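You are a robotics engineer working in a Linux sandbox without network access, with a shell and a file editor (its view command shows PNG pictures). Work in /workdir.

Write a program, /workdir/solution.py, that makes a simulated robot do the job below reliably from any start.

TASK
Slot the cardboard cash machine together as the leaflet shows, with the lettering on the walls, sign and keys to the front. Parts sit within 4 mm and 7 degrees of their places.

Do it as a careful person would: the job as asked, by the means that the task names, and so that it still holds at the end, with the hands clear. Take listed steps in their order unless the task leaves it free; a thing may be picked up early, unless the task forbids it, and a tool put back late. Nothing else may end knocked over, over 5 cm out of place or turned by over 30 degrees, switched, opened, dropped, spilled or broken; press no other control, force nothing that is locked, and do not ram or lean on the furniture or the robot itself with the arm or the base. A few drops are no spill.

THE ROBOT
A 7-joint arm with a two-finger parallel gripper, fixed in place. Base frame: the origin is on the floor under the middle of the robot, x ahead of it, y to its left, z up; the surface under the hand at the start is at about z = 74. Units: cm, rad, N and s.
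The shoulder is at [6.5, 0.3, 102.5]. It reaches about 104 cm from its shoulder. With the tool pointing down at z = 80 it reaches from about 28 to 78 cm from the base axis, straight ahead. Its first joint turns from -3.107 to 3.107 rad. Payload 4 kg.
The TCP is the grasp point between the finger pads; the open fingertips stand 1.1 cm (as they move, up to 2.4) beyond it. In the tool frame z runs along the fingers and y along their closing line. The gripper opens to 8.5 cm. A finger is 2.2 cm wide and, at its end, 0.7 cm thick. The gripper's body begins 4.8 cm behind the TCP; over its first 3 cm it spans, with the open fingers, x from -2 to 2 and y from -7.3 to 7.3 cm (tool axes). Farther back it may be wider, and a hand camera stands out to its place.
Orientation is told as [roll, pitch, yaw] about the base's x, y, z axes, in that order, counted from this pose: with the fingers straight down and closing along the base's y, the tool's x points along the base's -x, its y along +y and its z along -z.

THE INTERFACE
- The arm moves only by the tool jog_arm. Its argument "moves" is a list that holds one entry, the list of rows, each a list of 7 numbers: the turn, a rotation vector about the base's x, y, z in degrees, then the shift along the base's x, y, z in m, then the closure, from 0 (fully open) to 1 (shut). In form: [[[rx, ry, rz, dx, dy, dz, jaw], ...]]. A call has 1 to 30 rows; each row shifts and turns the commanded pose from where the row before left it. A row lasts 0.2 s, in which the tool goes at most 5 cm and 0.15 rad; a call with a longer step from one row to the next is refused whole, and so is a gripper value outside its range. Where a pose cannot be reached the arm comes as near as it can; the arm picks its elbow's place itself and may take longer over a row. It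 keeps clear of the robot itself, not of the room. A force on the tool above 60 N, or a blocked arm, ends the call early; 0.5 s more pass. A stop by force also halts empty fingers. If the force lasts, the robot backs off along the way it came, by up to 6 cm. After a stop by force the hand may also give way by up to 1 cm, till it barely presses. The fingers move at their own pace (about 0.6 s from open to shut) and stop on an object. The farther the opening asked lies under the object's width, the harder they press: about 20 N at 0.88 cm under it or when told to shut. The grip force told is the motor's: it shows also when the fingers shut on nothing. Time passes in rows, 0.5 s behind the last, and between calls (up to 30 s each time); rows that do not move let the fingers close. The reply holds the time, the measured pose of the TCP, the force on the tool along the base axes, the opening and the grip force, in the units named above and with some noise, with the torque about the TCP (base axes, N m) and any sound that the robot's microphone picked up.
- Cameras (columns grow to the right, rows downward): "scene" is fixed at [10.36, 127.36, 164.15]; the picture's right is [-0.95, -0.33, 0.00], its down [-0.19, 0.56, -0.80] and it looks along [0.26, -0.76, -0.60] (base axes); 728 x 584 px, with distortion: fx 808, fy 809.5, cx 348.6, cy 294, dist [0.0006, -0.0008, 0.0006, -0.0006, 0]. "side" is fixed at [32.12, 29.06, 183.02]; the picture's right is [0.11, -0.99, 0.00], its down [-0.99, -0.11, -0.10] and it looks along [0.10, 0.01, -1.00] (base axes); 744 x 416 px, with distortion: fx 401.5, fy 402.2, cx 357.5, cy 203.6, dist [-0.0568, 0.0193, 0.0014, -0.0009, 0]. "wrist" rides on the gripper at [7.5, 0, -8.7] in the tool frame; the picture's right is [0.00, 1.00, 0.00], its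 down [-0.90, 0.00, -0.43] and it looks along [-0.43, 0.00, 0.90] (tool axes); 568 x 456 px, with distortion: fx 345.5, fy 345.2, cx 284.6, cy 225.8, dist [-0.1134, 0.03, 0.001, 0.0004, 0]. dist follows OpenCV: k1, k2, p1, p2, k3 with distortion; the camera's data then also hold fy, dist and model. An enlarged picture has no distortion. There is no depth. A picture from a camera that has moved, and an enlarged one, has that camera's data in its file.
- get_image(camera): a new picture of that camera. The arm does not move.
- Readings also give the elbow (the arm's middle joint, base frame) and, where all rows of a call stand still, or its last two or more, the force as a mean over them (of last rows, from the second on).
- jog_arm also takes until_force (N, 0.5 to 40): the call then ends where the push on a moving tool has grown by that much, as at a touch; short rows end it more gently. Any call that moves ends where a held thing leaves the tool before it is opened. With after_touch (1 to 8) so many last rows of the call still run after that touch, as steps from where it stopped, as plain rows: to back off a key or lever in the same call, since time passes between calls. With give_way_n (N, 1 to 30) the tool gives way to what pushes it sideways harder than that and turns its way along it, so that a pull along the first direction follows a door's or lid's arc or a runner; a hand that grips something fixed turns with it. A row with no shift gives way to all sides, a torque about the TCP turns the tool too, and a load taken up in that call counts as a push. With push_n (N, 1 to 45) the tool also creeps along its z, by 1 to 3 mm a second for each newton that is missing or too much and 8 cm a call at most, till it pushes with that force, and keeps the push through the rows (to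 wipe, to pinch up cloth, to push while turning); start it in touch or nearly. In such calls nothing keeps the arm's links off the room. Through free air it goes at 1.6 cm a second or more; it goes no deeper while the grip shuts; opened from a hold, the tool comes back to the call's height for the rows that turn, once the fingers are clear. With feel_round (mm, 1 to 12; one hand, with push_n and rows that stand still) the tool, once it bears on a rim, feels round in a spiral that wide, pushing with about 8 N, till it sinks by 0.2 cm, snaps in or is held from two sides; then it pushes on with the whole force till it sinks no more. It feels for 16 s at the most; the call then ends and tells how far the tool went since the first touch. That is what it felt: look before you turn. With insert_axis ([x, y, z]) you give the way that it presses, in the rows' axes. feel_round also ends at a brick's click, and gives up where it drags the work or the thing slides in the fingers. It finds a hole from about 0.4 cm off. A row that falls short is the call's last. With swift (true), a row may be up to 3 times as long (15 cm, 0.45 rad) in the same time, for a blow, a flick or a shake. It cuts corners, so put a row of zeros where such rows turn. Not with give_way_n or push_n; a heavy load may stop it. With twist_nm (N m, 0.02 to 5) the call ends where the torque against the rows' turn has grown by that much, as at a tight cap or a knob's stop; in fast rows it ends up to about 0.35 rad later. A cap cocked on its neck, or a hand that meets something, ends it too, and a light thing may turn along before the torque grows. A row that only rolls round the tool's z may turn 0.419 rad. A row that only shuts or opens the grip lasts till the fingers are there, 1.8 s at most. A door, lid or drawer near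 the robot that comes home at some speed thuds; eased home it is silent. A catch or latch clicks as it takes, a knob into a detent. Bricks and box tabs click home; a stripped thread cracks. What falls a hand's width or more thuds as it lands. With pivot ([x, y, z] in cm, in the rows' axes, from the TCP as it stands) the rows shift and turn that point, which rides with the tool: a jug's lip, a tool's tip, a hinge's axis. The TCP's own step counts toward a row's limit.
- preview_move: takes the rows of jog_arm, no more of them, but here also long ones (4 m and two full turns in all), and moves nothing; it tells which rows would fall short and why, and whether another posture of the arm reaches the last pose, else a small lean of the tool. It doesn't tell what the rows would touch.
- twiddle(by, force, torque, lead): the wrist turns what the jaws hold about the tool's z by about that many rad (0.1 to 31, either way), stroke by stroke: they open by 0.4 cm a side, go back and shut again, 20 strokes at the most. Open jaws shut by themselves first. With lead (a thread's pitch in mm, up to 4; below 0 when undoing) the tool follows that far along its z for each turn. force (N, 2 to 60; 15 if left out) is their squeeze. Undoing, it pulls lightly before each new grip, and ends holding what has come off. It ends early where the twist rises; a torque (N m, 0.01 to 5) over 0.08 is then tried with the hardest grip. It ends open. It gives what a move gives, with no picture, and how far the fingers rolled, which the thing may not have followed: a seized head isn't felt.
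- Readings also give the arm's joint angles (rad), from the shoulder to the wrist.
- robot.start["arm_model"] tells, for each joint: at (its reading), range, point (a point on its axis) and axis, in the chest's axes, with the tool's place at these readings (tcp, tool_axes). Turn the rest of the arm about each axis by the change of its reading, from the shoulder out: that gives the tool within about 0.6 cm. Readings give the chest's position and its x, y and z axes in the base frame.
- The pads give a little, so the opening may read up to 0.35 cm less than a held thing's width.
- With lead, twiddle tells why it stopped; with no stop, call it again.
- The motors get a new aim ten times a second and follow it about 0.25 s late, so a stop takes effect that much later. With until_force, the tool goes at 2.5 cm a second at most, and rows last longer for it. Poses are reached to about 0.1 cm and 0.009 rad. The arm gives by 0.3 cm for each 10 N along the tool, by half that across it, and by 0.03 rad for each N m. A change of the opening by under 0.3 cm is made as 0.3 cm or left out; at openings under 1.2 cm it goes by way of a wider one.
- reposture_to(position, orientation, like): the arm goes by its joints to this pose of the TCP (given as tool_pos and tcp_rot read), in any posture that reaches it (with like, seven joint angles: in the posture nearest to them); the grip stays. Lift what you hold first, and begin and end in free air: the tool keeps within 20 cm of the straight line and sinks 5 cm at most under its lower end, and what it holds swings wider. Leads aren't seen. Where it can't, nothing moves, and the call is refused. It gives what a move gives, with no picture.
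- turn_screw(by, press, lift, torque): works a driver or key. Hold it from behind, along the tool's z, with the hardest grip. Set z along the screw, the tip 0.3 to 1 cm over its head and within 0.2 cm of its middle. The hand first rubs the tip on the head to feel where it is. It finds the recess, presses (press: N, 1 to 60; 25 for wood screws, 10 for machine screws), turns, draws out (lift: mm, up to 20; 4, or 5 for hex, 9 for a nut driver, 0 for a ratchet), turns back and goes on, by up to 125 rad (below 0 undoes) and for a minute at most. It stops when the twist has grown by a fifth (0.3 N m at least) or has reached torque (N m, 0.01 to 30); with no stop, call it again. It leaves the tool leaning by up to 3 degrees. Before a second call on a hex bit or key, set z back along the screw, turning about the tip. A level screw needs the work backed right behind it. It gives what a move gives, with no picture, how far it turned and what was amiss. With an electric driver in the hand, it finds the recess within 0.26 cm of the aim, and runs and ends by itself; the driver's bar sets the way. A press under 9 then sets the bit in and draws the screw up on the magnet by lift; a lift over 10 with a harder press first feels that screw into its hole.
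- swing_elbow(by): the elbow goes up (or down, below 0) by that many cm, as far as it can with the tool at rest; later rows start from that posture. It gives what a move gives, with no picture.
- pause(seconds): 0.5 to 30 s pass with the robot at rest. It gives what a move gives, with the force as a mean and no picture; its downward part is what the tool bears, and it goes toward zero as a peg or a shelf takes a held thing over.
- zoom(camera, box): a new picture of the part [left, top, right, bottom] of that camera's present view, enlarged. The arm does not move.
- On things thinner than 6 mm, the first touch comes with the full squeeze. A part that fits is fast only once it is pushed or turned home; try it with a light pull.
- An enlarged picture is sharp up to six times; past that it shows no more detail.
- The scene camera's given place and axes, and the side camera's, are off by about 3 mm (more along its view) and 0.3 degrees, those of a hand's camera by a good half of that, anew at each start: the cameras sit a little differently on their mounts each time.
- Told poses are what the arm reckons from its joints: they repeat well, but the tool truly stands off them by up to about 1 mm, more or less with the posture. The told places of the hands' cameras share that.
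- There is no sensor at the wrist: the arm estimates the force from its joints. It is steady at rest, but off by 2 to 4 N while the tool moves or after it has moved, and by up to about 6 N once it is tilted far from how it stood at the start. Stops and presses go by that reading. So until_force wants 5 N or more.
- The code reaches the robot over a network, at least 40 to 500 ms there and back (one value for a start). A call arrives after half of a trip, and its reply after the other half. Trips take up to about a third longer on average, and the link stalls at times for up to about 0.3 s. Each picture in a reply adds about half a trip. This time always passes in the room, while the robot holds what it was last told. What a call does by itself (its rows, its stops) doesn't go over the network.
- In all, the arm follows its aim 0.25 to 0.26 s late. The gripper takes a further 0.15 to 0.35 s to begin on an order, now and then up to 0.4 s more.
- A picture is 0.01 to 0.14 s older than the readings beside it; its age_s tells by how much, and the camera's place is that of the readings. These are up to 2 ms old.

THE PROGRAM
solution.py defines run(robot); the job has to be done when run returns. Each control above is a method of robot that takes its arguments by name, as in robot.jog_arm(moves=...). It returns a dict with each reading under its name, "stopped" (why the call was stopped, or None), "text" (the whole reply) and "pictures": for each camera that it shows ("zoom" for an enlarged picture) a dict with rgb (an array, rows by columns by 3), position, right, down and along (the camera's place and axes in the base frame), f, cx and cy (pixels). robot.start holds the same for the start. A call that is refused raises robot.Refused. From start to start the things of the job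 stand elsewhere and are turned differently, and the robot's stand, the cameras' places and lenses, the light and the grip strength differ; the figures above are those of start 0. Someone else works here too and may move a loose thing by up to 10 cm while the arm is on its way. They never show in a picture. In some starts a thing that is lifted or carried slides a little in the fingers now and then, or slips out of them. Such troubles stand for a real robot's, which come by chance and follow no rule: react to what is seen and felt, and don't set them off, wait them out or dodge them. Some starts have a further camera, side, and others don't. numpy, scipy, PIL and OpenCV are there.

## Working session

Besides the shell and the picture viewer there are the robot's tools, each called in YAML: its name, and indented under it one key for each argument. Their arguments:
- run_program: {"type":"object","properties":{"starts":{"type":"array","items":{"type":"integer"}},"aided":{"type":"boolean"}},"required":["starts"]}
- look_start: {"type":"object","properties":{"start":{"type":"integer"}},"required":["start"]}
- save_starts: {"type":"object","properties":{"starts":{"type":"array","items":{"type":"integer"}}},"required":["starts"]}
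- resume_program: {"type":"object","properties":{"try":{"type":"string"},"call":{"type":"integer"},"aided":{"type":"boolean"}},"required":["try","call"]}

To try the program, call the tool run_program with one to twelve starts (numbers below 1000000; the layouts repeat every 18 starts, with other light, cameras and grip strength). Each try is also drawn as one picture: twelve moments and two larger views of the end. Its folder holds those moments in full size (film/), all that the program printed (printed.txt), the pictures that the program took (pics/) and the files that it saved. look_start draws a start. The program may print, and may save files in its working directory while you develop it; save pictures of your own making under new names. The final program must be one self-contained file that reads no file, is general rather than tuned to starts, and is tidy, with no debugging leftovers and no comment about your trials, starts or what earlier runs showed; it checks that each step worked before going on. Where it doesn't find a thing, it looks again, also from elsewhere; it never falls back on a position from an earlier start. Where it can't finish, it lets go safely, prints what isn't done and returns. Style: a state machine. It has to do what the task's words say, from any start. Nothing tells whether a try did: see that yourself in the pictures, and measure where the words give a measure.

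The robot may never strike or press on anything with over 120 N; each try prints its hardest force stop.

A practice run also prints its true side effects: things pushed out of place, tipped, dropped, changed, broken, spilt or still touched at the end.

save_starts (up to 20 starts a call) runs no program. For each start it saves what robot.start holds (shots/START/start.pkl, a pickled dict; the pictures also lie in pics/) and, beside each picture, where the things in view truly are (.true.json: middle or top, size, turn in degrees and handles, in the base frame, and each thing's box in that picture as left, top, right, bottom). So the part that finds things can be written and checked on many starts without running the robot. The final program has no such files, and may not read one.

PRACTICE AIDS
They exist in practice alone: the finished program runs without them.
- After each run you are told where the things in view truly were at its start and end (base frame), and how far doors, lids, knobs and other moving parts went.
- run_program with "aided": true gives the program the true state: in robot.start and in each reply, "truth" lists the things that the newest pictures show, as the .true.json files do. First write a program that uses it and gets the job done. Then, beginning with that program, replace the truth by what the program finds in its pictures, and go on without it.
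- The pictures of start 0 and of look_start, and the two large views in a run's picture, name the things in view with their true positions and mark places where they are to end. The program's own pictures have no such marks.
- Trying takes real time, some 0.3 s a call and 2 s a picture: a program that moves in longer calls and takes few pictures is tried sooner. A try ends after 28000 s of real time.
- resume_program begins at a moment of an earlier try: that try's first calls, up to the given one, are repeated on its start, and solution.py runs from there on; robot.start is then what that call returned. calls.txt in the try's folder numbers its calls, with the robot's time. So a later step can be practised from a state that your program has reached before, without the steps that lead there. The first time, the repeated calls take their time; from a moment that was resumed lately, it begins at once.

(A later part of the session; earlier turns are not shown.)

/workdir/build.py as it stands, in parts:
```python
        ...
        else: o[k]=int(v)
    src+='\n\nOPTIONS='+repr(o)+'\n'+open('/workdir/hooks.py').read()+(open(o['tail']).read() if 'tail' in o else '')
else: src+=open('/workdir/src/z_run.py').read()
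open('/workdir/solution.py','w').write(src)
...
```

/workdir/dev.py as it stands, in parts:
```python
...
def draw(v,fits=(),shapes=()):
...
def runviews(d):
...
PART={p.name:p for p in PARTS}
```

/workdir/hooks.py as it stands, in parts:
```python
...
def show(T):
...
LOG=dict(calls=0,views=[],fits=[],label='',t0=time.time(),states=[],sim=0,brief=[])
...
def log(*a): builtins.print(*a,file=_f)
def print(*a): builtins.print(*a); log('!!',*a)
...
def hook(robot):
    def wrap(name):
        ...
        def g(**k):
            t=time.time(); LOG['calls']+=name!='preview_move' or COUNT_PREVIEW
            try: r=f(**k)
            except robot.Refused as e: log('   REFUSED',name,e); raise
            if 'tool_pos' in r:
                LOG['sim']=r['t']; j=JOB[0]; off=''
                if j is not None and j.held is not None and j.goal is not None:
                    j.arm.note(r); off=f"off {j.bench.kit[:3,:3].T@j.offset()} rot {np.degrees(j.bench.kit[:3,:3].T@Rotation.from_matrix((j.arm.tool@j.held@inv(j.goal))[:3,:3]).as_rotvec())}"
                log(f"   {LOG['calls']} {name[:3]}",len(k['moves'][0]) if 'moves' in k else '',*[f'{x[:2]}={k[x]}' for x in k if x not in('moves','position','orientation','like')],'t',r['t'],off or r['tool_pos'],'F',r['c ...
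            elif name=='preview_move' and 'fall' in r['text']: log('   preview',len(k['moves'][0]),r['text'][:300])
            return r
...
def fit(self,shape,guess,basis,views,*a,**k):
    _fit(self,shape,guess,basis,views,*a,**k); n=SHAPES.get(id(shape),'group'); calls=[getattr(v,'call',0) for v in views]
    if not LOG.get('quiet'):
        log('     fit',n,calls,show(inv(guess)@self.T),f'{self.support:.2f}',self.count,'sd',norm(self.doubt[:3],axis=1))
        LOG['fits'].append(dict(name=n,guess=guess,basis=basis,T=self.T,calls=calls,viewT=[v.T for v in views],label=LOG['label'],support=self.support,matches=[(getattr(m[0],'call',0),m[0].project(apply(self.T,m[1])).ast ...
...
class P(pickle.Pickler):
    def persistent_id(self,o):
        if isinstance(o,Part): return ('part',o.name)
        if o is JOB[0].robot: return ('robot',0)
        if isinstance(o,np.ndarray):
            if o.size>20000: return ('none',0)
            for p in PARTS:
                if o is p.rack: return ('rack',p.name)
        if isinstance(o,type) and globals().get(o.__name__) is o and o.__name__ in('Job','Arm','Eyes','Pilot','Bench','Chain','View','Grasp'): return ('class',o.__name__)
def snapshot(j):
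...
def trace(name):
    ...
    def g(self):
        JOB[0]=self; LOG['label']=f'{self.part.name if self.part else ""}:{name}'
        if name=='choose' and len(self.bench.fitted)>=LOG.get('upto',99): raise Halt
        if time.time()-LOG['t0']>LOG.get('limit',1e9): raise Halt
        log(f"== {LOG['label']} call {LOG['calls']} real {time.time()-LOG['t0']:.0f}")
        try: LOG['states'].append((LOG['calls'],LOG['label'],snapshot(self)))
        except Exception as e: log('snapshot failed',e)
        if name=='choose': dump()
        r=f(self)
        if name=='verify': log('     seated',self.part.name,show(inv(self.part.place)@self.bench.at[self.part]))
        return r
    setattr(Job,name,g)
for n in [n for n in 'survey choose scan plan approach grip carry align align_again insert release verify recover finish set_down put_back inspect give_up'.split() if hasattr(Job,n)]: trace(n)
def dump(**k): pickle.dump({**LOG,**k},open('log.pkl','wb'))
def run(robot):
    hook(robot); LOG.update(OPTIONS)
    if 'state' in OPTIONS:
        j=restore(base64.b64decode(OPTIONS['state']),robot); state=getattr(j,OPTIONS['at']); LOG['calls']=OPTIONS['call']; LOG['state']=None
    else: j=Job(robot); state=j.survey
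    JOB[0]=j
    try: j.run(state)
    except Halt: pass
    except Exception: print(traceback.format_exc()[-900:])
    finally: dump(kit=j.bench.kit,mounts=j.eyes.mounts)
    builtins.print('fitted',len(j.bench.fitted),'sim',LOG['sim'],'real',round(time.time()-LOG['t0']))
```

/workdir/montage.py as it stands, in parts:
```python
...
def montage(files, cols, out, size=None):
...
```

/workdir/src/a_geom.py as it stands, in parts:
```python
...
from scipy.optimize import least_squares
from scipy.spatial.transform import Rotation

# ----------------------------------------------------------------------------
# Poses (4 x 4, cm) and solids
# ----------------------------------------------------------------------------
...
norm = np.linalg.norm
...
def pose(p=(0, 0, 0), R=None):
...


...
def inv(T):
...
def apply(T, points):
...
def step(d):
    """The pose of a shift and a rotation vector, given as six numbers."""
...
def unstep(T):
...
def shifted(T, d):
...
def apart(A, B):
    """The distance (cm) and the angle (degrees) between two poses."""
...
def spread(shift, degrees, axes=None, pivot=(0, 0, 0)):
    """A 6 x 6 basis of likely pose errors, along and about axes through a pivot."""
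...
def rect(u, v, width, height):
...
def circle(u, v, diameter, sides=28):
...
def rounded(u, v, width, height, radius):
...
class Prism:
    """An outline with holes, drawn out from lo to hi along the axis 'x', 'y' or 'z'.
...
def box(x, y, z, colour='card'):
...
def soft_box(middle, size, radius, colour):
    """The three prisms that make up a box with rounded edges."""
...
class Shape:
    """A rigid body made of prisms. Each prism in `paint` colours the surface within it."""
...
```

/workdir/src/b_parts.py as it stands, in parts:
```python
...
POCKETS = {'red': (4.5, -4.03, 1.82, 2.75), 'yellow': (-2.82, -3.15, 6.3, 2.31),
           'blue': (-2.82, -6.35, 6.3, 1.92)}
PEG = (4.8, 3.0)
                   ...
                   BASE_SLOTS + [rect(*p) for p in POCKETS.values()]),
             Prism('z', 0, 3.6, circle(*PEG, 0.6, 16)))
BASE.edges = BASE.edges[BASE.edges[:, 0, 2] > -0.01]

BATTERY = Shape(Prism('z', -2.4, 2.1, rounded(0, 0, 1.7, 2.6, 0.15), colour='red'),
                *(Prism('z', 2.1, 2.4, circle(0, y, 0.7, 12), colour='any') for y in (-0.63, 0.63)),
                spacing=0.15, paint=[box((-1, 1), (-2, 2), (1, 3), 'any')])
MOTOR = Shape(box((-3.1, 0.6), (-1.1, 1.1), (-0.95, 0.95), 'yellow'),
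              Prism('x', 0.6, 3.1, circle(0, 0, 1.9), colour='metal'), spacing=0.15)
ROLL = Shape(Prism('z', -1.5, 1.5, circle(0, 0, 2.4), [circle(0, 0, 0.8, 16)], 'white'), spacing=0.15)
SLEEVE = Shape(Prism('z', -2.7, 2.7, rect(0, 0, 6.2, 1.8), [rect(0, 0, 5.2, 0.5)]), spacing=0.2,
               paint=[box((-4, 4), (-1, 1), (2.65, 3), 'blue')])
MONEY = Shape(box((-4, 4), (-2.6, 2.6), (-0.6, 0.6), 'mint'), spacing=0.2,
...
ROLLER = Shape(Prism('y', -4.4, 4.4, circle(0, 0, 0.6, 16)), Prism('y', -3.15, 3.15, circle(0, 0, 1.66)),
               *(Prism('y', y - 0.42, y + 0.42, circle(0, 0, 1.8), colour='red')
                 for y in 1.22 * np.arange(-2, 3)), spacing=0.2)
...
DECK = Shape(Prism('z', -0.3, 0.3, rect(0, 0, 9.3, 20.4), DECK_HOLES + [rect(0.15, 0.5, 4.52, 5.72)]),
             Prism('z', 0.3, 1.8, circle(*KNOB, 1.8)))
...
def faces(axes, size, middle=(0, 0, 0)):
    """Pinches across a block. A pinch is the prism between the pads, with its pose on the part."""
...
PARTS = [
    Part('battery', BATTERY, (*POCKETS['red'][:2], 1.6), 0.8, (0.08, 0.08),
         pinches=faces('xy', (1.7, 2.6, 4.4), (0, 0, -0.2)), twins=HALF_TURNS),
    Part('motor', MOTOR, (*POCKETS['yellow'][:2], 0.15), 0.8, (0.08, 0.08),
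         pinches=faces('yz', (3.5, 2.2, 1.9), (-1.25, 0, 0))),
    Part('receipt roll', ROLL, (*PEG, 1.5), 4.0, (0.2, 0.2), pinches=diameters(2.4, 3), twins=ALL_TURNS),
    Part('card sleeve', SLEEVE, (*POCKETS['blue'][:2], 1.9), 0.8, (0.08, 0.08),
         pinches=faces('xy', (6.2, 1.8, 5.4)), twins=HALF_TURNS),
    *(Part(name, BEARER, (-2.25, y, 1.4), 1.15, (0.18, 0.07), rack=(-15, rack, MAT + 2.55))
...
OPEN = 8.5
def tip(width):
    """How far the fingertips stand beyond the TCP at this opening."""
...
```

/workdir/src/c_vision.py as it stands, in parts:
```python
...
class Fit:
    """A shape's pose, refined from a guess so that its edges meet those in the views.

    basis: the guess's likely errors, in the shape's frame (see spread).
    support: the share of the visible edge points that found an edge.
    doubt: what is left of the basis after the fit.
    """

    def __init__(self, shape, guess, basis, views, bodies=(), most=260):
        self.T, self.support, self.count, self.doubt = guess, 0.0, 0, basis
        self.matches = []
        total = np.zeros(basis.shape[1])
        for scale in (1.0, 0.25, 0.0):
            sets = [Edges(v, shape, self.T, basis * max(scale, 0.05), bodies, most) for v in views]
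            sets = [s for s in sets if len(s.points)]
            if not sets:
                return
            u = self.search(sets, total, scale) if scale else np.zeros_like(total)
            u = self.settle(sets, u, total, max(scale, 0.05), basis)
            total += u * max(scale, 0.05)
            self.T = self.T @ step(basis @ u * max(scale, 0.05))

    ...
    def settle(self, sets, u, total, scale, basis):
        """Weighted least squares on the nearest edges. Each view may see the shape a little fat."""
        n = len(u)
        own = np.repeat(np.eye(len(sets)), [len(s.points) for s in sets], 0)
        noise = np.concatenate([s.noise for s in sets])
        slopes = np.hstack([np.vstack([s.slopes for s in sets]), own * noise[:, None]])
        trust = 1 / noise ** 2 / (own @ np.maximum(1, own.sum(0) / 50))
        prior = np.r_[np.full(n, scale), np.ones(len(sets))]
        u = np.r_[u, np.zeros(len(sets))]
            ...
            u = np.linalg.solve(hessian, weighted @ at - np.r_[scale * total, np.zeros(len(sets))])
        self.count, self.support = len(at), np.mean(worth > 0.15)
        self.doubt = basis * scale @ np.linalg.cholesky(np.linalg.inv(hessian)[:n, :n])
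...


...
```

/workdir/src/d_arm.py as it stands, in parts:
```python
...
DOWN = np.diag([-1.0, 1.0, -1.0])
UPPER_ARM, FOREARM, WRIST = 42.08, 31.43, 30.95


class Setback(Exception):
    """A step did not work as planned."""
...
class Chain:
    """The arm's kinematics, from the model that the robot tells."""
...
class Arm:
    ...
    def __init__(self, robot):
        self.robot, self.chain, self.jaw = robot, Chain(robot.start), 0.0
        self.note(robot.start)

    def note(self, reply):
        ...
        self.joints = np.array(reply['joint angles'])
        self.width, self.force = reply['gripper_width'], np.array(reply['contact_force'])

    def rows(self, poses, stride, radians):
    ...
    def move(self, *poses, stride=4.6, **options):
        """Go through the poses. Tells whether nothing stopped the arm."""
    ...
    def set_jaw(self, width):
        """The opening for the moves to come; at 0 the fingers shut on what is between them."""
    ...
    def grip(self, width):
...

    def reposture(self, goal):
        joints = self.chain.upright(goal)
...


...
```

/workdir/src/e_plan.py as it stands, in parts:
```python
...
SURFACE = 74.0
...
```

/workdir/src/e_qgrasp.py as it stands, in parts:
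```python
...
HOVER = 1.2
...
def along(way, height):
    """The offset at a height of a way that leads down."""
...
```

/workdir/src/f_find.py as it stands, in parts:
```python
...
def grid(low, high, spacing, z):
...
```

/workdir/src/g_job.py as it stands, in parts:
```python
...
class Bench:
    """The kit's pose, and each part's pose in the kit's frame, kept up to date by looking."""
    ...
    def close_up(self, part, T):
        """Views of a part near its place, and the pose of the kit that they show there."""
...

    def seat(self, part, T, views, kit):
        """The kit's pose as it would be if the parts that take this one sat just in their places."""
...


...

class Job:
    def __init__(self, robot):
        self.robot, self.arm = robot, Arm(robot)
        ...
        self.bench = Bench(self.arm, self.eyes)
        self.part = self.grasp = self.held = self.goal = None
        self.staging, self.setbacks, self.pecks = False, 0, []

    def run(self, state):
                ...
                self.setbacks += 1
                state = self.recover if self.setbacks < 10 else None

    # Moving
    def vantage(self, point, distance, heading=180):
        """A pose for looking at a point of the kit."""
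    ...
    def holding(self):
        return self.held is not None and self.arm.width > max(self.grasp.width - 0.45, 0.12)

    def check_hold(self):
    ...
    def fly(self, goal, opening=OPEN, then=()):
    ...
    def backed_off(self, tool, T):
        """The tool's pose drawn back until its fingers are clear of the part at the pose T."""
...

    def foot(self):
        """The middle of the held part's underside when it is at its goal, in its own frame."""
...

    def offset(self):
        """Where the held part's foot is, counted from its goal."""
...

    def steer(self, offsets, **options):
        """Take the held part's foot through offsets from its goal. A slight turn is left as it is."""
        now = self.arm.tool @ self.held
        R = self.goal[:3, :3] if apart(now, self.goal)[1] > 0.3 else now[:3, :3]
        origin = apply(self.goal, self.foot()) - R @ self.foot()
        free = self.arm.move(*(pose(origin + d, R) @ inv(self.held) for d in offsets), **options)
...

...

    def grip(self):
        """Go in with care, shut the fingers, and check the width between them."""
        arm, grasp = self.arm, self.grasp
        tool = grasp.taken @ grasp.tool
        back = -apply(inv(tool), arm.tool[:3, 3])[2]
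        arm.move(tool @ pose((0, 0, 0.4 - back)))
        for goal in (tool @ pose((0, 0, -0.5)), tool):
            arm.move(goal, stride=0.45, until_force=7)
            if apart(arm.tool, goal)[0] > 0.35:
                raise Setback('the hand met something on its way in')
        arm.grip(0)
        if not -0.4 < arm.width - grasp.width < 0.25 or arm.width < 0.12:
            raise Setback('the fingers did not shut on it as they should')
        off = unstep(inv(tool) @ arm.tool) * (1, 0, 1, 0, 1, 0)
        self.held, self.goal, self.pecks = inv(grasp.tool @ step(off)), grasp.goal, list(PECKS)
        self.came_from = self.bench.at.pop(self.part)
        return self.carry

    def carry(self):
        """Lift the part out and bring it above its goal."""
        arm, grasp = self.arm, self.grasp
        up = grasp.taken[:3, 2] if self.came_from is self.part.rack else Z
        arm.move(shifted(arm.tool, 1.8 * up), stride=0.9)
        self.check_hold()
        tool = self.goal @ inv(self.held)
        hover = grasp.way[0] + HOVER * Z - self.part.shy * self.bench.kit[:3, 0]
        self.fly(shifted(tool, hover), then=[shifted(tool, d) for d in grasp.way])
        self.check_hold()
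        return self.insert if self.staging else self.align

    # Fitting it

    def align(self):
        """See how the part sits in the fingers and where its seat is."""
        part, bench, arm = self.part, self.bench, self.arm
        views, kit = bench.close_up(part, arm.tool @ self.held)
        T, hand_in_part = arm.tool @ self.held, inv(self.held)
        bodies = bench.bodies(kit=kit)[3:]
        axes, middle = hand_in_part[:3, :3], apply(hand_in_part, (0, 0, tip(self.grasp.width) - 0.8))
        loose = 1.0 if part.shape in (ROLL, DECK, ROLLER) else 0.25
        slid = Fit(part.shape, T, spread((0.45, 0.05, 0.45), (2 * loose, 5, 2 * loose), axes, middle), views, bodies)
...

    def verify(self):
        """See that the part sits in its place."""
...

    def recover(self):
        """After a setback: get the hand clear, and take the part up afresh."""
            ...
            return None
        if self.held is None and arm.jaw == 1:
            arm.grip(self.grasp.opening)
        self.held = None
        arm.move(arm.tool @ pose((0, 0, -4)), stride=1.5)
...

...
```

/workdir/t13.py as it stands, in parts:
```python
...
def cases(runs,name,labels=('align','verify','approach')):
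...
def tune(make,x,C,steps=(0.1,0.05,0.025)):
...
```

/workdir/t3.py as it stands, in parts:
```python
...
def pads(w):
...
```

View /workdir/v/o.png

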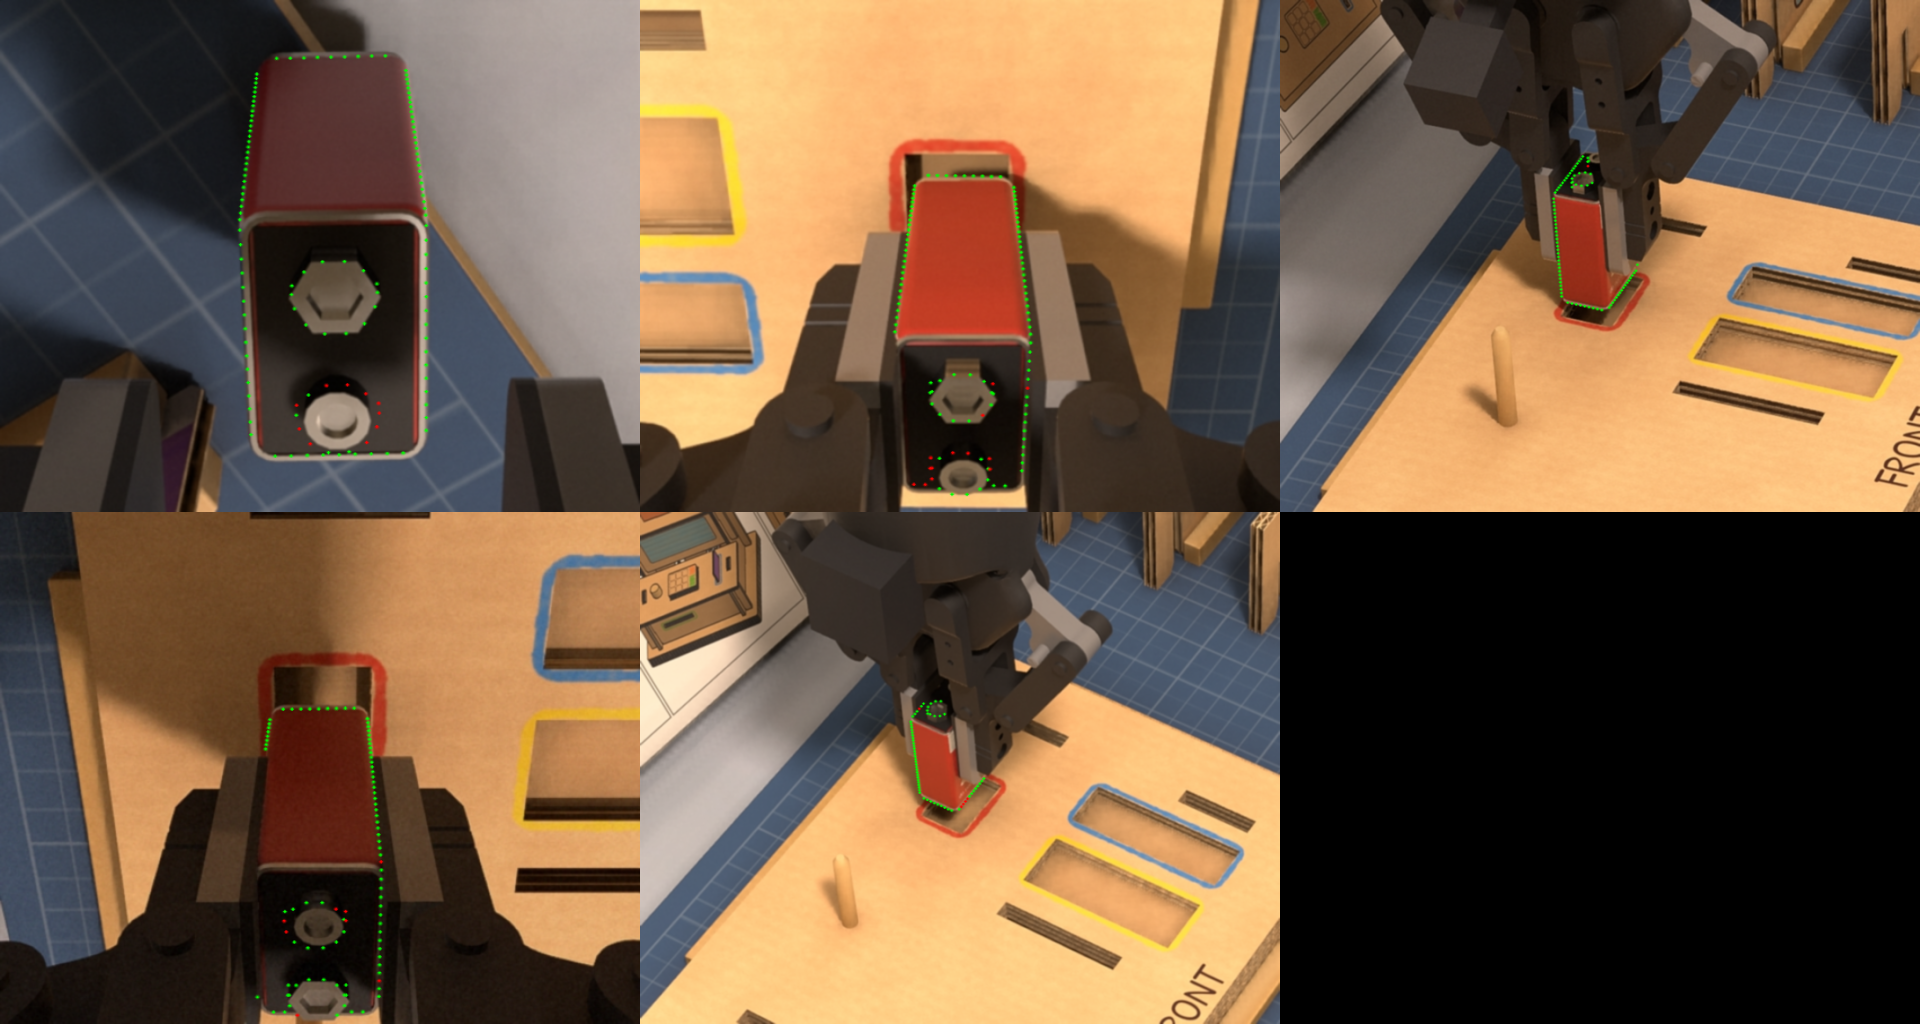

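```bash
cd /workdir && cat > t14.py <<'E'
from t13 import *
R=['012_start0','012_start5']
C2=cases(R,'BATTERY',('align','approach')); print(len(C2))
def battery(a,w,h,r,y,t):
    return Shape(Prism('z', -2.4, h-2.4, rounded(0, 0, a, w, r), colour='red'),*(Prism('z', h-2.4, t, circle(0, s*y, .7, 12), colour='any',rims=(0,0)) for s in (-1,1)),spacing=.15)
y=tune(battery,[1.7,2.6,4.5,.2,.63,2.4],C2)
C=cases(R,'ROLL',('align','approach')); print(len(C))
def roll(d,h,e): return Shape(Prism('z', -h/2, h/2, circle(0, 0, d), [circle(0, 0, e, 16)], 'white'), spacing=0.15)
x=tune(roll,[2.4,3,.8],C)
C3=cases(R+['013_start0','013_start5'],'SLEEVE',('approach',))[:-1]; print(len(C3))
def sleeve(a,b,h,c,d): return Shape(Prism('z', -h/2, h/2, rect(0, 0, a, b), [rect(0, 0, c, d)]), spacing=0.2)
z=tune(sleeve,[6.2,1.8,5.4,5.2,.5],C3)
ims=[]
for S,CC in ((battery(*y),C2[:2]),(roll(*x),C[1:2]),(sleeve(*z),C3[:1])):
    for c in CC:
        f=Fit(S,c[1],spread(0.12,1.5),c[0],(),300); ims+=[draw(v,[f]) for v in c[0]]
montage(ims[:6],3,'v/o.png',(640,512))
E
time python t14.py
```

```text
8
0.1 [1.7  2.6  4.3  0.2  0.63 2.3 ] 0.75
0.05 [1.7  2.6  4.3  0.2  0.68 2.35] 0.75
0.025 [1.7   2.6   4.275 0.2   0.655 2.35 ] 0.759
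4
0.1 [2.4 3.  0.8] 0.721
0.05 [2.45 3.   0.8 ] 0.797
0.025 [2.45 3.   0.8 ] 0.792
5
0.1 [6.2 1.8 5.4 5.1 0.6] 0.697
0.05 [6.2  1.8  5.55 5.1  0.65] 0.74
0.025 [6.175 1.8   5.575 5.125 0.625] 0.789
real	0m14.360s
user	0m15.929s
sys	0m0.446s
```

View /workdir/v/o.png

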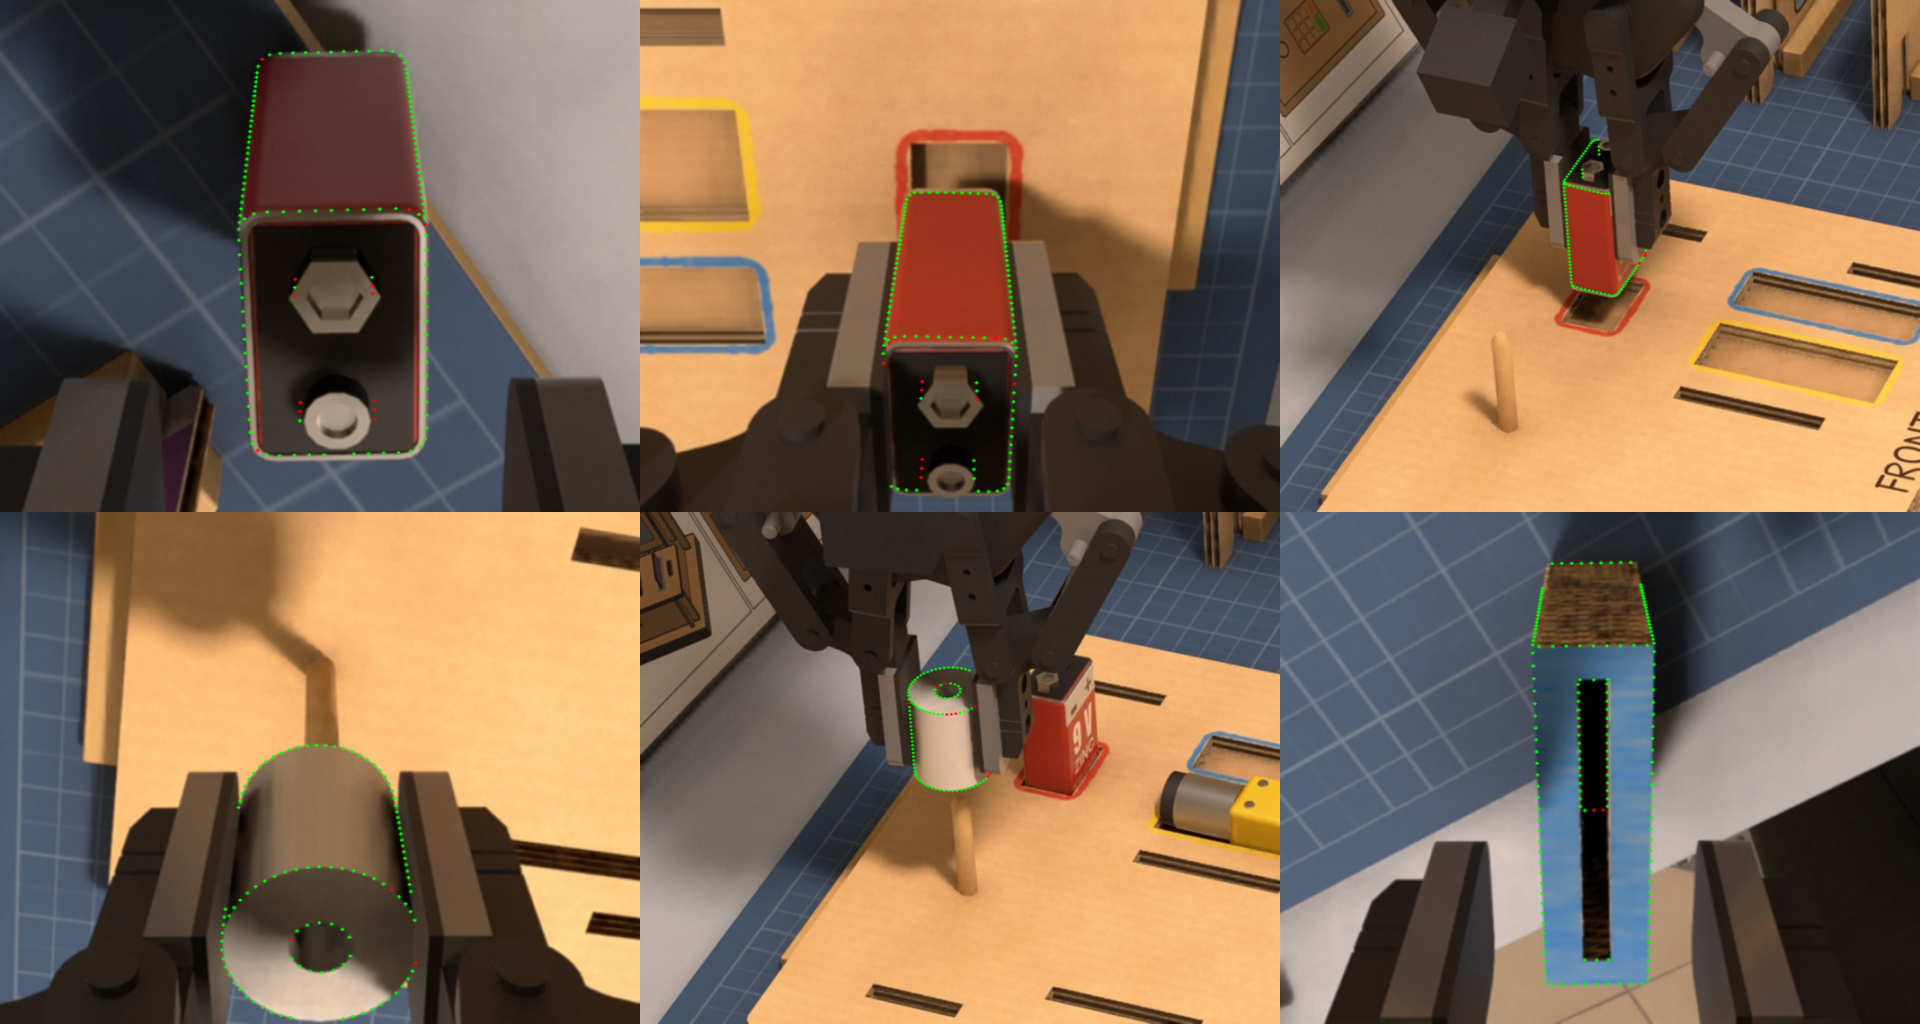

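```bash
cd /workdir && python - <<'E'
def sub(p,*pairs):
    s=open(p).read()
    for a,b in pairs:
        assert s.count(a)==1,(p,a,s.count(a)); s=s.replace(a,b)
    open(p,'w').write(s)
sub('src/b_parts.py',
("Prism('z', 0, 3.6, circle(*PEG, 0.6, 16)))","Prism('z', 0, 3.6, circle(*PEG, 0.6, 16), rims=(True, False)))"),
('''BATTERY = Shape(Prism('z', -2.4, 2.1, rounded(0, 0, 1.7, 2.6, 0.15), colour='red'),
                *(Prism('z', 2.1, 2.4, circle(0, y, 0.7, 12), colour='any') for y in (-0.63, 0.63)),
                spacing=0.15, paint=[box((-1, 1), (-2, 2), (1, 3), 'any')])
MOTOR = Shape(box((-3.1, 0.6), (-1.1, 1.1), (-0.95, 0.95), 'yellow'),
              Prism('x', 0.6, 3.1, circle(0, 0, 1.9), colour='metal'), spacing=0.15)
ROLL = Shape(Prism('z', -1.5, 1.5, circle(0, 0, 2.4), [circle(0, 0, 0.8, 16)], 'white'), spacing=0.15)
SLEEVE = Shape(Prism('z', -2.7, 2.7, rect(0, 0, 6.2, 1.8), [rect(0, 0, 5.2, 0.5)]), spacing=0.2,
''','''BATTERY = Shape(Prism('z', -2.38, 2.0, rounded(0, 0, 1.7, 2.6, 0.2), colour='red'),
                *(Prism('z', 2.0, 2.4, circle(0, y, 0.7, 12), colour='any', rims=(False, False))
                  for y in (-0.65, 0.65)), spacing=0.15, paint=[box((-1, 1), (-2, 2), (1, 3), 'any')])
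MOTOR = Shape(*soft_box((-1.26, 0, 0), (3.63, 2.2, 1.9), 0.2, 'yellow'),
              Prism('x', 0.555, 2.63, circle(0, 0, 1.92), colour='metal'),
              Prism('x', 2.63, 3.08, circle(0, 0, 1.92), colour='metal', rims=(False, True)), spacing=0.15)
ROLL = Shape(Prism('z', -1.5, 1.5, circle(0, 0, 2.43), [circle(0, 0, 0.8, 16)], 'white'), spacing=0.15)
SLEEVE = Shape(Prism('z', -2.7, 2.7, rect(0, 0, 6.2, 1.8), [rect(0, 0, 5.15, 0.55)]), spacing=0.2,
'''),
("(*POCKETS['red'][:2], 1.6), 0.8,","(*POCKETS['red'][:2], 1.8), 0.6,"),
("(*POCKETS['yellow'][:2], 0.15), 0.8,","(*POCKETS['yellow'][:2], 0.35), 0.6,"),
("(*POCKETS['blue'][:2], 1.9), 0.8,","(*POCKETS['blue'][:2], 2.1), 0.6,"),
("pinches=faces('xy', (6.2, 1.8, 5.4))","pinches=faces('xy', (6.2, 1.8, 5.4))"),
)
sub('src/c_vision.py',
("    support: the share of the visible edge points that found an edge.\n","    support: the share of the visible edge points that found an edge. merit: how well they did.\n"),
("self.T, self.support, self.count, self.doubt = guess, 0.0, 0, basis","self.T, self.support, self.merit, self.count, self.doubt = guess, 0.0, 0.0, 0, basis"),
("self.count, self.support = len(at), np.mean(worth > 0.15)","self.count, self.support, self.merit = len(at), np.mean(worth > 0.15), worth.mean()"))
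sub('src/d_arm.py',
("UPPER_ARM, FOREARM, WRIST = 42.08, 31.43, 30.95\n","UPPER_ARM, FOREARM, WRIST = 42.08, 31.43, 30.95\nFIRM = 15.0\n"),
("        self.robot, self.chain, self.jaw = robot, Chain(robot.start), 0.0\n","        self.robot, self.chain, self.jaw = robot, Chain(robot.start), 0.0\n        self.stiffnesses = []\n"),
("        self.width, self.force = reply['gripper_width'], np.array(reply['contact_force'])\n","        self.width, self.squeeze = reply['gripper_width'], reply['grip_force']\n"),
('''    def reposture(self, goal):''','''    def pinch(self, width):
        """Close on a thing with a force that card can bear. Tells whether the fingers hold it.

        The force grows with how far the opening lies under the width; each grip shows how fast.
        """
        under = FIRM / np.median(self.stiffnesses or [60])
        for _ in range(3):
            self.grip(width - 0.045 - under)
            if self.squeeze < 1.5 or not max(0.12, width - 0.4) < self.width < width + 0.25:
                return False
            if self.jaw < 1:
                self.stiffnesses.append(np.clip(self.squeeze / under, 17, 80))
            if self.squeeze > 0.6 * FIRM:
                break
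            self.grip(width + 0.4)
            under = min(under * FIRM / self.squeeze, under + 0.5)
        return self.squeeze > 3

    def reposture(self, goal):'''))
s=open('src/g_job.py').read()
a=s.index("    def seat(self, part, T, views, kit):")
s=s[:a]+'''    def in_hand(self, part, T, views, kit):
        """The fit of a held part that was at the pose T, unless it has slid between the pads."""
        tool, bodies = inv(T) @ self.arm.tool, self.bodies(kit=kit)[3:]
        axes, middle = tool[:3, :3], apply(tool, (0, 0, tip(self.arm.width) - 0.8))
        spin = 1.5 if part.shape is DECK else 0.15

        def fitted(guess, shift, degrees):
            basis = spread((shift, 0.025, shift), (min(spin, 0.5), degrees, spin), axes, middle)
            return Fit(part.shape, guess, basis, views, bodies, 400)

        best = fitted(T, 0.08, 0.8)
        for shift, degrees in ((0.35, 4), (1.0, 12)):
            slid = fitted(fitted(T, shift, degrees).T, 0.08, 0.8)
            best = slid if slid.merit > best.merit + 0.03 else best
            if best.support > 0.8:
                break
        return best

'''+s[a:]
a=s.index("# ----------------------------------------------------------------------------\n# The job, as")
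b=s.index("class Job:")
s=s[:a]+'''class Hunt:
    """The odds of where a seat truly lies, counted from where it was seen."""

    def __init__(self, play):
        self.play, self.places = np.array(play), grid((-0.39, -0.39), (0.4, 0.4), 0.03, 0)
        r = norm(self.places, axis=1)
        self.odds = np.exp(-0.5 * (r / 0.06) ** 2) + 0.04 * np.exp(-0.5 * (r / 0.18) ** 2)
        self.misses = 0

    def chances(self, aims):
        """For each aim and each place of the seat, the chance that the part goes in."""
        return expit((self.play - np.abs(aims[:, None] - self.places)[..., :2]) / 0.025).prod(2)

    def aim(self):
        return self.places[(self.chances(self.places) @ self.odds).argmax()]

    def missed(self, at):
        self.odds *= 1 - 0.9 * self.chances(at[None])[0]
        self.misses += 1


# ----------------------------------------------------------------------------
# The job, as a state machine: each state does one step and names the next
# ----------------------------------------------------------------------------

'''+s[b:]
open('src/g_job.py','w').write(s)
sub('src/a_geom.py',("from scipy.spatial.transform import Rotation\n","from scipy.spatial.transform import Rotation\nfrom scipy.special import expit\n"))
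s=open('src/g_job.py').read()
a=s.index("    def grip(self):"); b=s.index("    def verify(self):")
s=s[:a]+'''    def grip(self):
        """Go in with care, close the fingers, and check what is between them."""
        arm, grasp = self.arm, self.grasp
        tool = grasp.taken @ grasp.tool
        back = -apply(inv(tool), arm.tool[:3, 3])[2]
        arm.move(tool @ pose((0, 0, 0.4 - back)))
        for goal in (tool @ pose((0, 0, -0.5)), tool):
            arm.move(goal, stride=0.45, until_force=7)
            if apart(arm.tool, goal)[0] > 0.35:
                raise Setback('the hand met something on its way in')
        if not arm.pinch(grasp.width):
            arm.grip(grasp.opening)
            raise Setback('the fingers did not close on it as they should')
        grasp.tool = grasp.tool @ step(unstep(inv(tool) @ arm.tool) * SLIDING)
        self.held, self.goal, self.hunt, self.looks = inv(grasp.tool), grasp.goal, Hunt(self.part.play), 0
        self.came_from = self.bench.at.pop(self.part)
        up = grasp.taken[:3, 2] if self.came_from is self.part.rack else Z
        arm.move(shifted(arm.tool, 1.8 * up), stride=0.9)
        self.check_hold()
        return self.carry

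    def carry(self):
        """Bring the part above its goal."""
        tool = self.goal @ inv(self.held)
        hover = self.grasp.way[0] + HOVER * Z - self.part.shy * self.bench.kit[:3, 0]
        self.fly(shifted(tool, hover), then=[shifted(tool, d) for d in self.grasp.way])
        self.check_hold()
        return self.insert if self.staging else self.align

    # Fitting it

    def align(self):
        """See how the part sits in the fingers and where its seat is."""
        part, bench, arm = self.part, self.bench, self.arm
        self.looks += 1
        if self.looks > 7:
            raise Setback('it does not go in')
        slide = unstep(self.held @ self.grasp.tool) * (SLIDING if part.shape is not DECK else 1)
        T = arm.tool @ step(slide) @ inv(self.grasp.tool)
        views, kit = bench.close_up(part, T)
        fit = bench.in_hand(part, T, views, kit)
        if fit.support < 0.5:
            raise Setback('it is not in the fingers as it was taken')
        self.held = inv(arm.tool) @ fit.T
        seat = bench.seat(part, fit.T, views, kit)
        self.goal = pose(apply(seat, part.place[:3, 3]), (seat @ inv(bench.kit) @ self.grasp.goal)[:3, :3])
        if part.shape in (ROLL, ROLLER):
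            axis = 2 if part.shape is ROLL else 1
            lean = Rotation.align_vectors([self.goal[:3, axis]], [fit.T[:3, axis]])[0].as_matrix()
            self.goal[:3, :3] = lean @ fit.T[:3, :3]
        shift, angle = apart(T, fit.T)
        if shift < 0.6 and angle < 4:
            return self.insert
        self.hunt = Hunt(part.play)
        self.steer([np.r_[self.offset()[:2], max(self.offset()[2], self.grasp.way[0, 2] + HOVER)]], True, stride=1)
        return self.align

    def line_up(self, aim):
        """Set the part square, just above the beginning of its way."""
        target = self.grasp.way[0] + aim + 0.45 * Z
        for i in range(3):
            askew = apart(self.arm.tool @ self.held, self.goal)[1] > (0.35, 0.6, 1.0)[i]
            if askew or norm((self.offset() - target)[:2]) > 0.15 or i == 0:
                self.steer([target + 0.35 * Z, target], askew, stride=0.6)

    def press(self, aim, force, first=()):
        """Lower the part along its way until it bears on something. Tells how high above its goal it is."""
        way, offsets = self.grasp.way, list(first)
        while True:
            z = (offsets or [self.offset()])[-1][2]
            while z > -0.3 and len(offsets) < 20:
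                z -= 0.3 if 0.9 < z < way[0, 2] - 0.6 else 0.15
                offsets.append(along(way, z) + aim)
            free = self.steer(offsets, until_force=force)
            if not free or z <= -0.3 or self.offset()[2] > z + 0.3:
                return self.offset()[2]
            offsets = []

    def insert(self):
        """Lower the part. Where it catches, lift it a little and try where the seat is then likeliest."""
        way, axes, first = self.grasp.way, self.bench.kit[:3, :3], []
        entry, aim = way[0, 2], axes @ self.hunt.aim()
        self.line_up(aim)
        for _ in range(3):
            height, before = self.press(aim, 6, first), np.inf
            while min(0.2, entry / 2) < height < before - 0.15 and abs(height - entry) > min(0.25, entry / 2):
                height, before = self.press((self.offset() - along(way, height)) * (1, 1, 0), 9), height
            if height < min(0.25, entry / 2) or self.staging:
                return self.release
            self.hunt.missed(axes.T @ (self.offset() - along(way, height)))
            aim = axes @ self.hunt.aim()
            first = [self.offset() + 0.3 * Z, along(way, height + 0.4) + aim]
        self.steer([along(way, z) for z in (*way[::-1, 2][way[::-1, 2] > height], entry + 0.8)], stride=0.6)
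        return self.align

    def release(self):
        """Let go of the part and draw the hand back."""
        arm, T = self.arm, self.arm.tool @ self.held
        arm.grip(self.grasp.release)
        self.held = None
        self.bench.at[self.part] = inv(self.bench.kit) @ T
        arm.move(self.backed_off(arm.tool, T), stride=1.5)
        return self.plan if self.staging else self.verify

'''+s[b:]
open('src/g_job.py','w').write(s)
sub('src/g_job.py',
('''        self.part = self.grasp = self.held = self.goal = None
        self.staging, self.setbacks, self.pecks = False, 0, []
''','''        self.part = self.grasp = self.held = self.goal = self.hunt = self.came_from = None
        self.staging, self.setbacks, self.looks = False, 0, 0
'''),
("self.arm.width > max(self.grasp.width - 0.45, 0.12)","self.arm.squeeze > 2 and self.arm.width > 0.12"),
('''    def steer(self, offsets, **options):
        """Take the held part's foot through offsets from its goal. A slight turn is left as it is."""
        now = self.arm.tool @ self.held
        R = self.goal[:3, :3] if apart(now, self.goal)[1] > 0.3 else now[:3, :3]
''','''    def steer(self, offsets, square=False, **options):
        """Take the held part's foot through offsets from its goal. square: also turn the part as it is to sit."""
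        R = (self.goal if square else self.arm.tool @ self.held)[:3, :3]
'''),
("class Job:\n","SLIDING = np.array([1, 0, 1, 0, 1, 0])\n\n\nclass Job:\n"),
('''        if self.held is None and arm.jaw == 1:
            arm.grip(self.grasp.opening)
''',''))
sub('hooks.py',("f'{self.support:.2f}',self.count,","f'{self.support:.2f}/{self.merit:.2f}',self.count,"),("'View','Grasp')","'View','Grasp','Hunt')"),
("r['stopped'] or ''","(r['stopped'] or '')[:48]"))
E
cat > t15.py <<'E'
from t13 import *
class A: pass
for r in ['012_start0','012_start5']:
    L,V=runviews('runs/'+r); by={v.call:v for v in V}; seen=set()
    for f in L['fits']:
        if f['label'].endswith(':align') and f['name']!='group' and f['calls'][0] not in seen:
            seen.add(f['calls'][0]); part=PART[f['label'].split(':')[0]]
            vs=[by[c] for c in f['calls']]
            for v,T in zip(vs,f['viewT']): v.T=T
            m=next(m for m in L['views'] if m['call']==f['calls'][0])
            if part.name not in seen or (part.name=='motor' and f['calls'][0]==93): held=inv(m['tool'])@f['guess']; seen.add(part.name)
            a=A(); a.tool=m['tool']; a.width=m['width']; b=Bench(a,None); b.kit=L['kit']
            t=time.time()
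            for views in (vs,vs[:1]):
                fit=b.in_hand(part,a.tool@held,views,b.kit); print(part.name,f['calls'] if views is vs else '   wrist',show(inv(a.tool@held)@fit.T).round(2),round(fit.support,2),round(fit.merit,2),end=' | ')
            print(round(time.time()-t,1))
E
python t15.py
```

```text
battery [42, 43] [ 0.02 -0.    0.03  0.33  0.49 -0.19] 0.95 0.59 | battery    wrist [ 0.01  0.15 -0.13 -1.36  0.41 -0.19] 0.92 0.61 | 0.2
battery [50, 51] [ 0.02  0.02  0.06 -0.74  0.44 -0.33] 0.94 0.64 | battery    wrist [ 0.03  0.08 -0.04 -0.13  0.25 -0.12] 0.9 0.6 | 0.2
battery [70, 71] [ 0.03 -0.01  0.08 -0.06  0.32 -0.19] 0.92 0.62 | battery    wrist [ 0.03  0.08 -0.05 -0.27  0.21 -0.13] 0.91 0.61 | 0.2
battery [91, 92] [ 0.03  0.01  0.07 -0.71  0.2  -0.16] 0.92 0.62 | battery    wrist [ 0.03  0.08 -0.04 -0.2   0.19 -0.13] 0.89 0.6 | 0.2
motor [122, 123] [ 0.11  0.    0.29  0.04 -0.29 -0.17] 0.87 0.51 | motor    wrist [ 0.03 -0.    0.17  0.02  0.8  -0.02] 0.81 0.48 | 0.2
motor [128, 129] [ 0.11  0.01  0.24  0.03 -0.75 -0.09] 0.87 0.53 | motor    wrist [ 0.03  0.    0.16  0.04  0.78 -0.03] 0.81 0.48 | 0.2
motor [149, 150] [ 0.09  0.03  0.25  0.01 -0.41 -0.29] 0.87 0.55 | motor    wrist [ 0.06  0.02  0.29 -0.01 -1.1  -0.34] 0.84 0.53 | 0.2
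motor [166, 167] [ 0.1   0.03  0.32  0.03 -1.75 -0.26] 0.87 0.56 | motor    wrist [ 0.    0.03  0.16  0.01 -0.68 -0.11] 0.86 0.5 | 0.2
receipt roll [196, 197] [-0.02  0.18  0.    0.12 -0.4   0.01] 0.94 0.6 | receipt roll    wrist [-0.02  0.17  0.01 -0.14 -0.35  0.01] 0.95 0.59 | 0.1
battery [40, 41] [ 0.05  0.19 -0.02 -0.55  0.25 -0.3 ] 0.93 0.6 | battery    wrist [ 0.04  0.22 -0.03  0.3   0.12 -0.02] 0.92 0.6 | 0.2
battery [48, 49] [ 0.02  0.17  0.05  0.83  0.22 -0.03] 0.93 0.62 | battery    wrist [ 0.04  0.14  0.04 -0.25  0.25 -0.02] 0.88 0.61 | 0.2
motor [72, 73] [ 0.09 -0.02  0.1   0.03  0.17 -0.11] 0.96 0.53 | motor    wrist [ 0.06 -0.01  0.14  0.02  0.89  0.03] 0.91 0.51 | 0.2
motor [93, 94] [-0.01 -0.01  0.16 -0.05  1.19  0.12] 0.84 0.49 | motor    wrist [-0.07 -0.01  0.07 -0.03  0.52 -0.05] 0.87 0.47 | 0.2
motor [101, 102] [-0.04 -0.01  0.16 -0.03  1.02  0.07] 0.91 0.53 | motor    wrist [-0.09 -0.01  0.05 -0.02  0.57 -0.08] 0.88 0.51 | 0.2
motor [123, 124] [-0.02 -0.01  0.13 -0.06  1.08  0.1 ] 0.83 0.49 | motor    wrist [-0.08 -0.    0.06 -0.01  0.53 -0.05] 0.84 0.48 | 0.2
motor [144, 145] [-0.04 -0.01  0.14 -0.03  1.21  0.17] 0.89 0.5 | motor    wrist [-0.07 -0.    0.06 -0.    0.54 -0.03] 0.86 0.47 | 0.2
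receipt roll [175, 176] [-0.13  0.11 -0.02 -0.17 -0.11  0.01] 0.95 0.59 | receipt roll    wrist [-0.1   0.1   0.01 -0.19 -0.13  0.01] 0.93 0.54 | 0.2
card sleeve [197, 198] [ 0.38 -0.03 -0.52  0.31  0.89  0.4 ] 0.71 0.4 | card sleeve    wrist [ 1.   -0.04 -0.7   0.7  -6.2   0.47] 0.82 0.53 | 0.3
card sleeve [200, 201] [ 0.32  0.03  0.2  -0.47 -0.9  -0.21] 0.61 0.38 | card sleeve    wrist [ 1.2  -0.01 -1.93 -0.08 -0.73  0.11] 0.91 0.62 | 0.3
```

```bash
cd /workdir && cat > sub.py <<'E'
def sub(p,*pairs):
    s=open(p).read()
    for a,b in pairs:
        assert s.count(a)==1,(p,a,s.count(a)); s=s.replace(a,b)
    open(p,'w').write(s)
def cut(p,a,b,new):
    s=open(p).read(); i=s.index(a); j=s.index(b,i+1) if b else len(s)
    open(p,'w').write(s[:i]+new+s[j:])
E
python - <<'E'
from sub import *
p='src/g_job.py'
cut(p,"    def recover(self):",None,'''    # Setbacks, and the end

    def recover(self):
        """After a setback: free the hand, and take the part up afresh."""
        arm = self.arm
        if self.part is None:
            return self.survey
        if self.holding():
            return self.set_down if self.staging else self.put_back
        self.held = None
        arm.set_jaw(min(OPEN, arm.width + 0.6))
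        arm.move(arm.tool, arm.tool @ pose((0, 0, -4)), stride=1.5)
        return self.choose

    def put_back(self):
        """Take the held part back to where it came from."""
        grasp = self.grasp
        if norm(self.offset()[:2]) < 3:
            self.withdraw()
        self.goal, self.hunt, self.staging = grasp.taken, Hunt((0.1, 0.1)), True
        grasp.way, grasp.release = np.outer((1, 0), self.way_out()), grasp.opening
        return self.carry

    def set_down(self):
        """Lower the held part until it bears on something."""
        self.arm.move(shifted(self.arm.tool, (SURFACE - self.arm.tool[2, 3]) * Z), stride=0.4, until_force=6)
        return self.release

    def finish(self):
        """Leave the hand empty and clear of the work."""
        if self.holding():
            self.set_down()()
        self.held = None
        if self.bench.kit is not None:
            self.fly(self.vantage((0, 0, 8), 38))
''')
sub(p,('''                state = self.recover if self.setbacks < 10 else None
''','''                state = None if state == self.finish else self.recover if self.setbacks < 10 else self.finish
'''),
('''            if height < min(0.25, entry / 2) or self.staging:''','''            if height < min(0.25, entry / 2):'''),
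('''        self.steer([along(way, z) for z in (*way[::-1, 2][way[::-1, 2] > height], entry + 0.8)], stride=0.6)
        return self.align
''','''        if self.staging:
            return self.release
        self.withdraw()
        return self.align

    def withdraw(self):
        """Lift the held part back along its way, until it is clear of its seat."""
        way, now = self.grasp.way, self.offset()
        aside = now - along(way, now[2])
        self.steer([point + aside for point in (*way[::-1], way[0] + 0.8 * Z) if point[2] > now[2]] or [now], stride=0.8)
'''),
('''        up = grasp.taken[:3, 2] if self.came_from is self.part.rack else Z
        arm.move(shifted(arm.tool, 1.8 * up), stride=0.9)
''','''        arm.move(shifted(arm.tool, 1.8 * self.way_out()), stride=0.9)
'''),
('''    def foot(self):''','''    def way_out(self):
        """The direction in which the held part left where it was."""
        return self.grasp.taken[:3, 2] if self.came_from is self.part.rack else Z

    def foot(self):'''),
('''        self.bench.at[self.part] = inv(self.bench.kit) @ T
        arm.move(self.backed_off''','''        at, rack = inv(self.bench.kit) @ T, self.part.rack
        self.bench.at[self.part] = rack if rack is not None and apart(at, rack)[0] < 0.5 else at
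        arm.move(self.backed_off'''),
("- self.part.shy * self.bench.kit[:3, 0]","- self.part.shy * self.bench.kit[:3, 0] * (not self.staging)"))
open('src/z_run.py','w').write('''

def run(robot):
    job = Job(robot)
    job.run(job.survey)
    left = [part.name for part in PARTS if part not in job.bench.fitted]
    print('Not fitted: ' + ', '.join(left) if left else 'The cash machine is together.')
''')
sub('hooks.py',("set_down put_back inspect give_up","set_down put_back inspect"),
("        r=f(self)\n","""        if name=='finish' and self.part not in self.bench.fitted and not self.holding():
            log('!! SKIP'); self.bench.fitted.append(self.part); self.bench.at.setdefault(self.part,pose((0,0,-30))); self.held=None; LOG['skips']=LOG.get('skips',0)+1
            if LOG['skips']<3: return self.choose
        r=f(self)
"""))
E
sed -i 's/self.setbacks < 10/self.setbacks < PATIENCE/; s/^SLIDING = /PATIENCE = 10\nSLIDING = /' src/g_job.py; echo "PATIENCE=OPTIONS.get('patience',3)" >> hooks.py
python build.py dev limit=2100
```

```text
1933 lines
```

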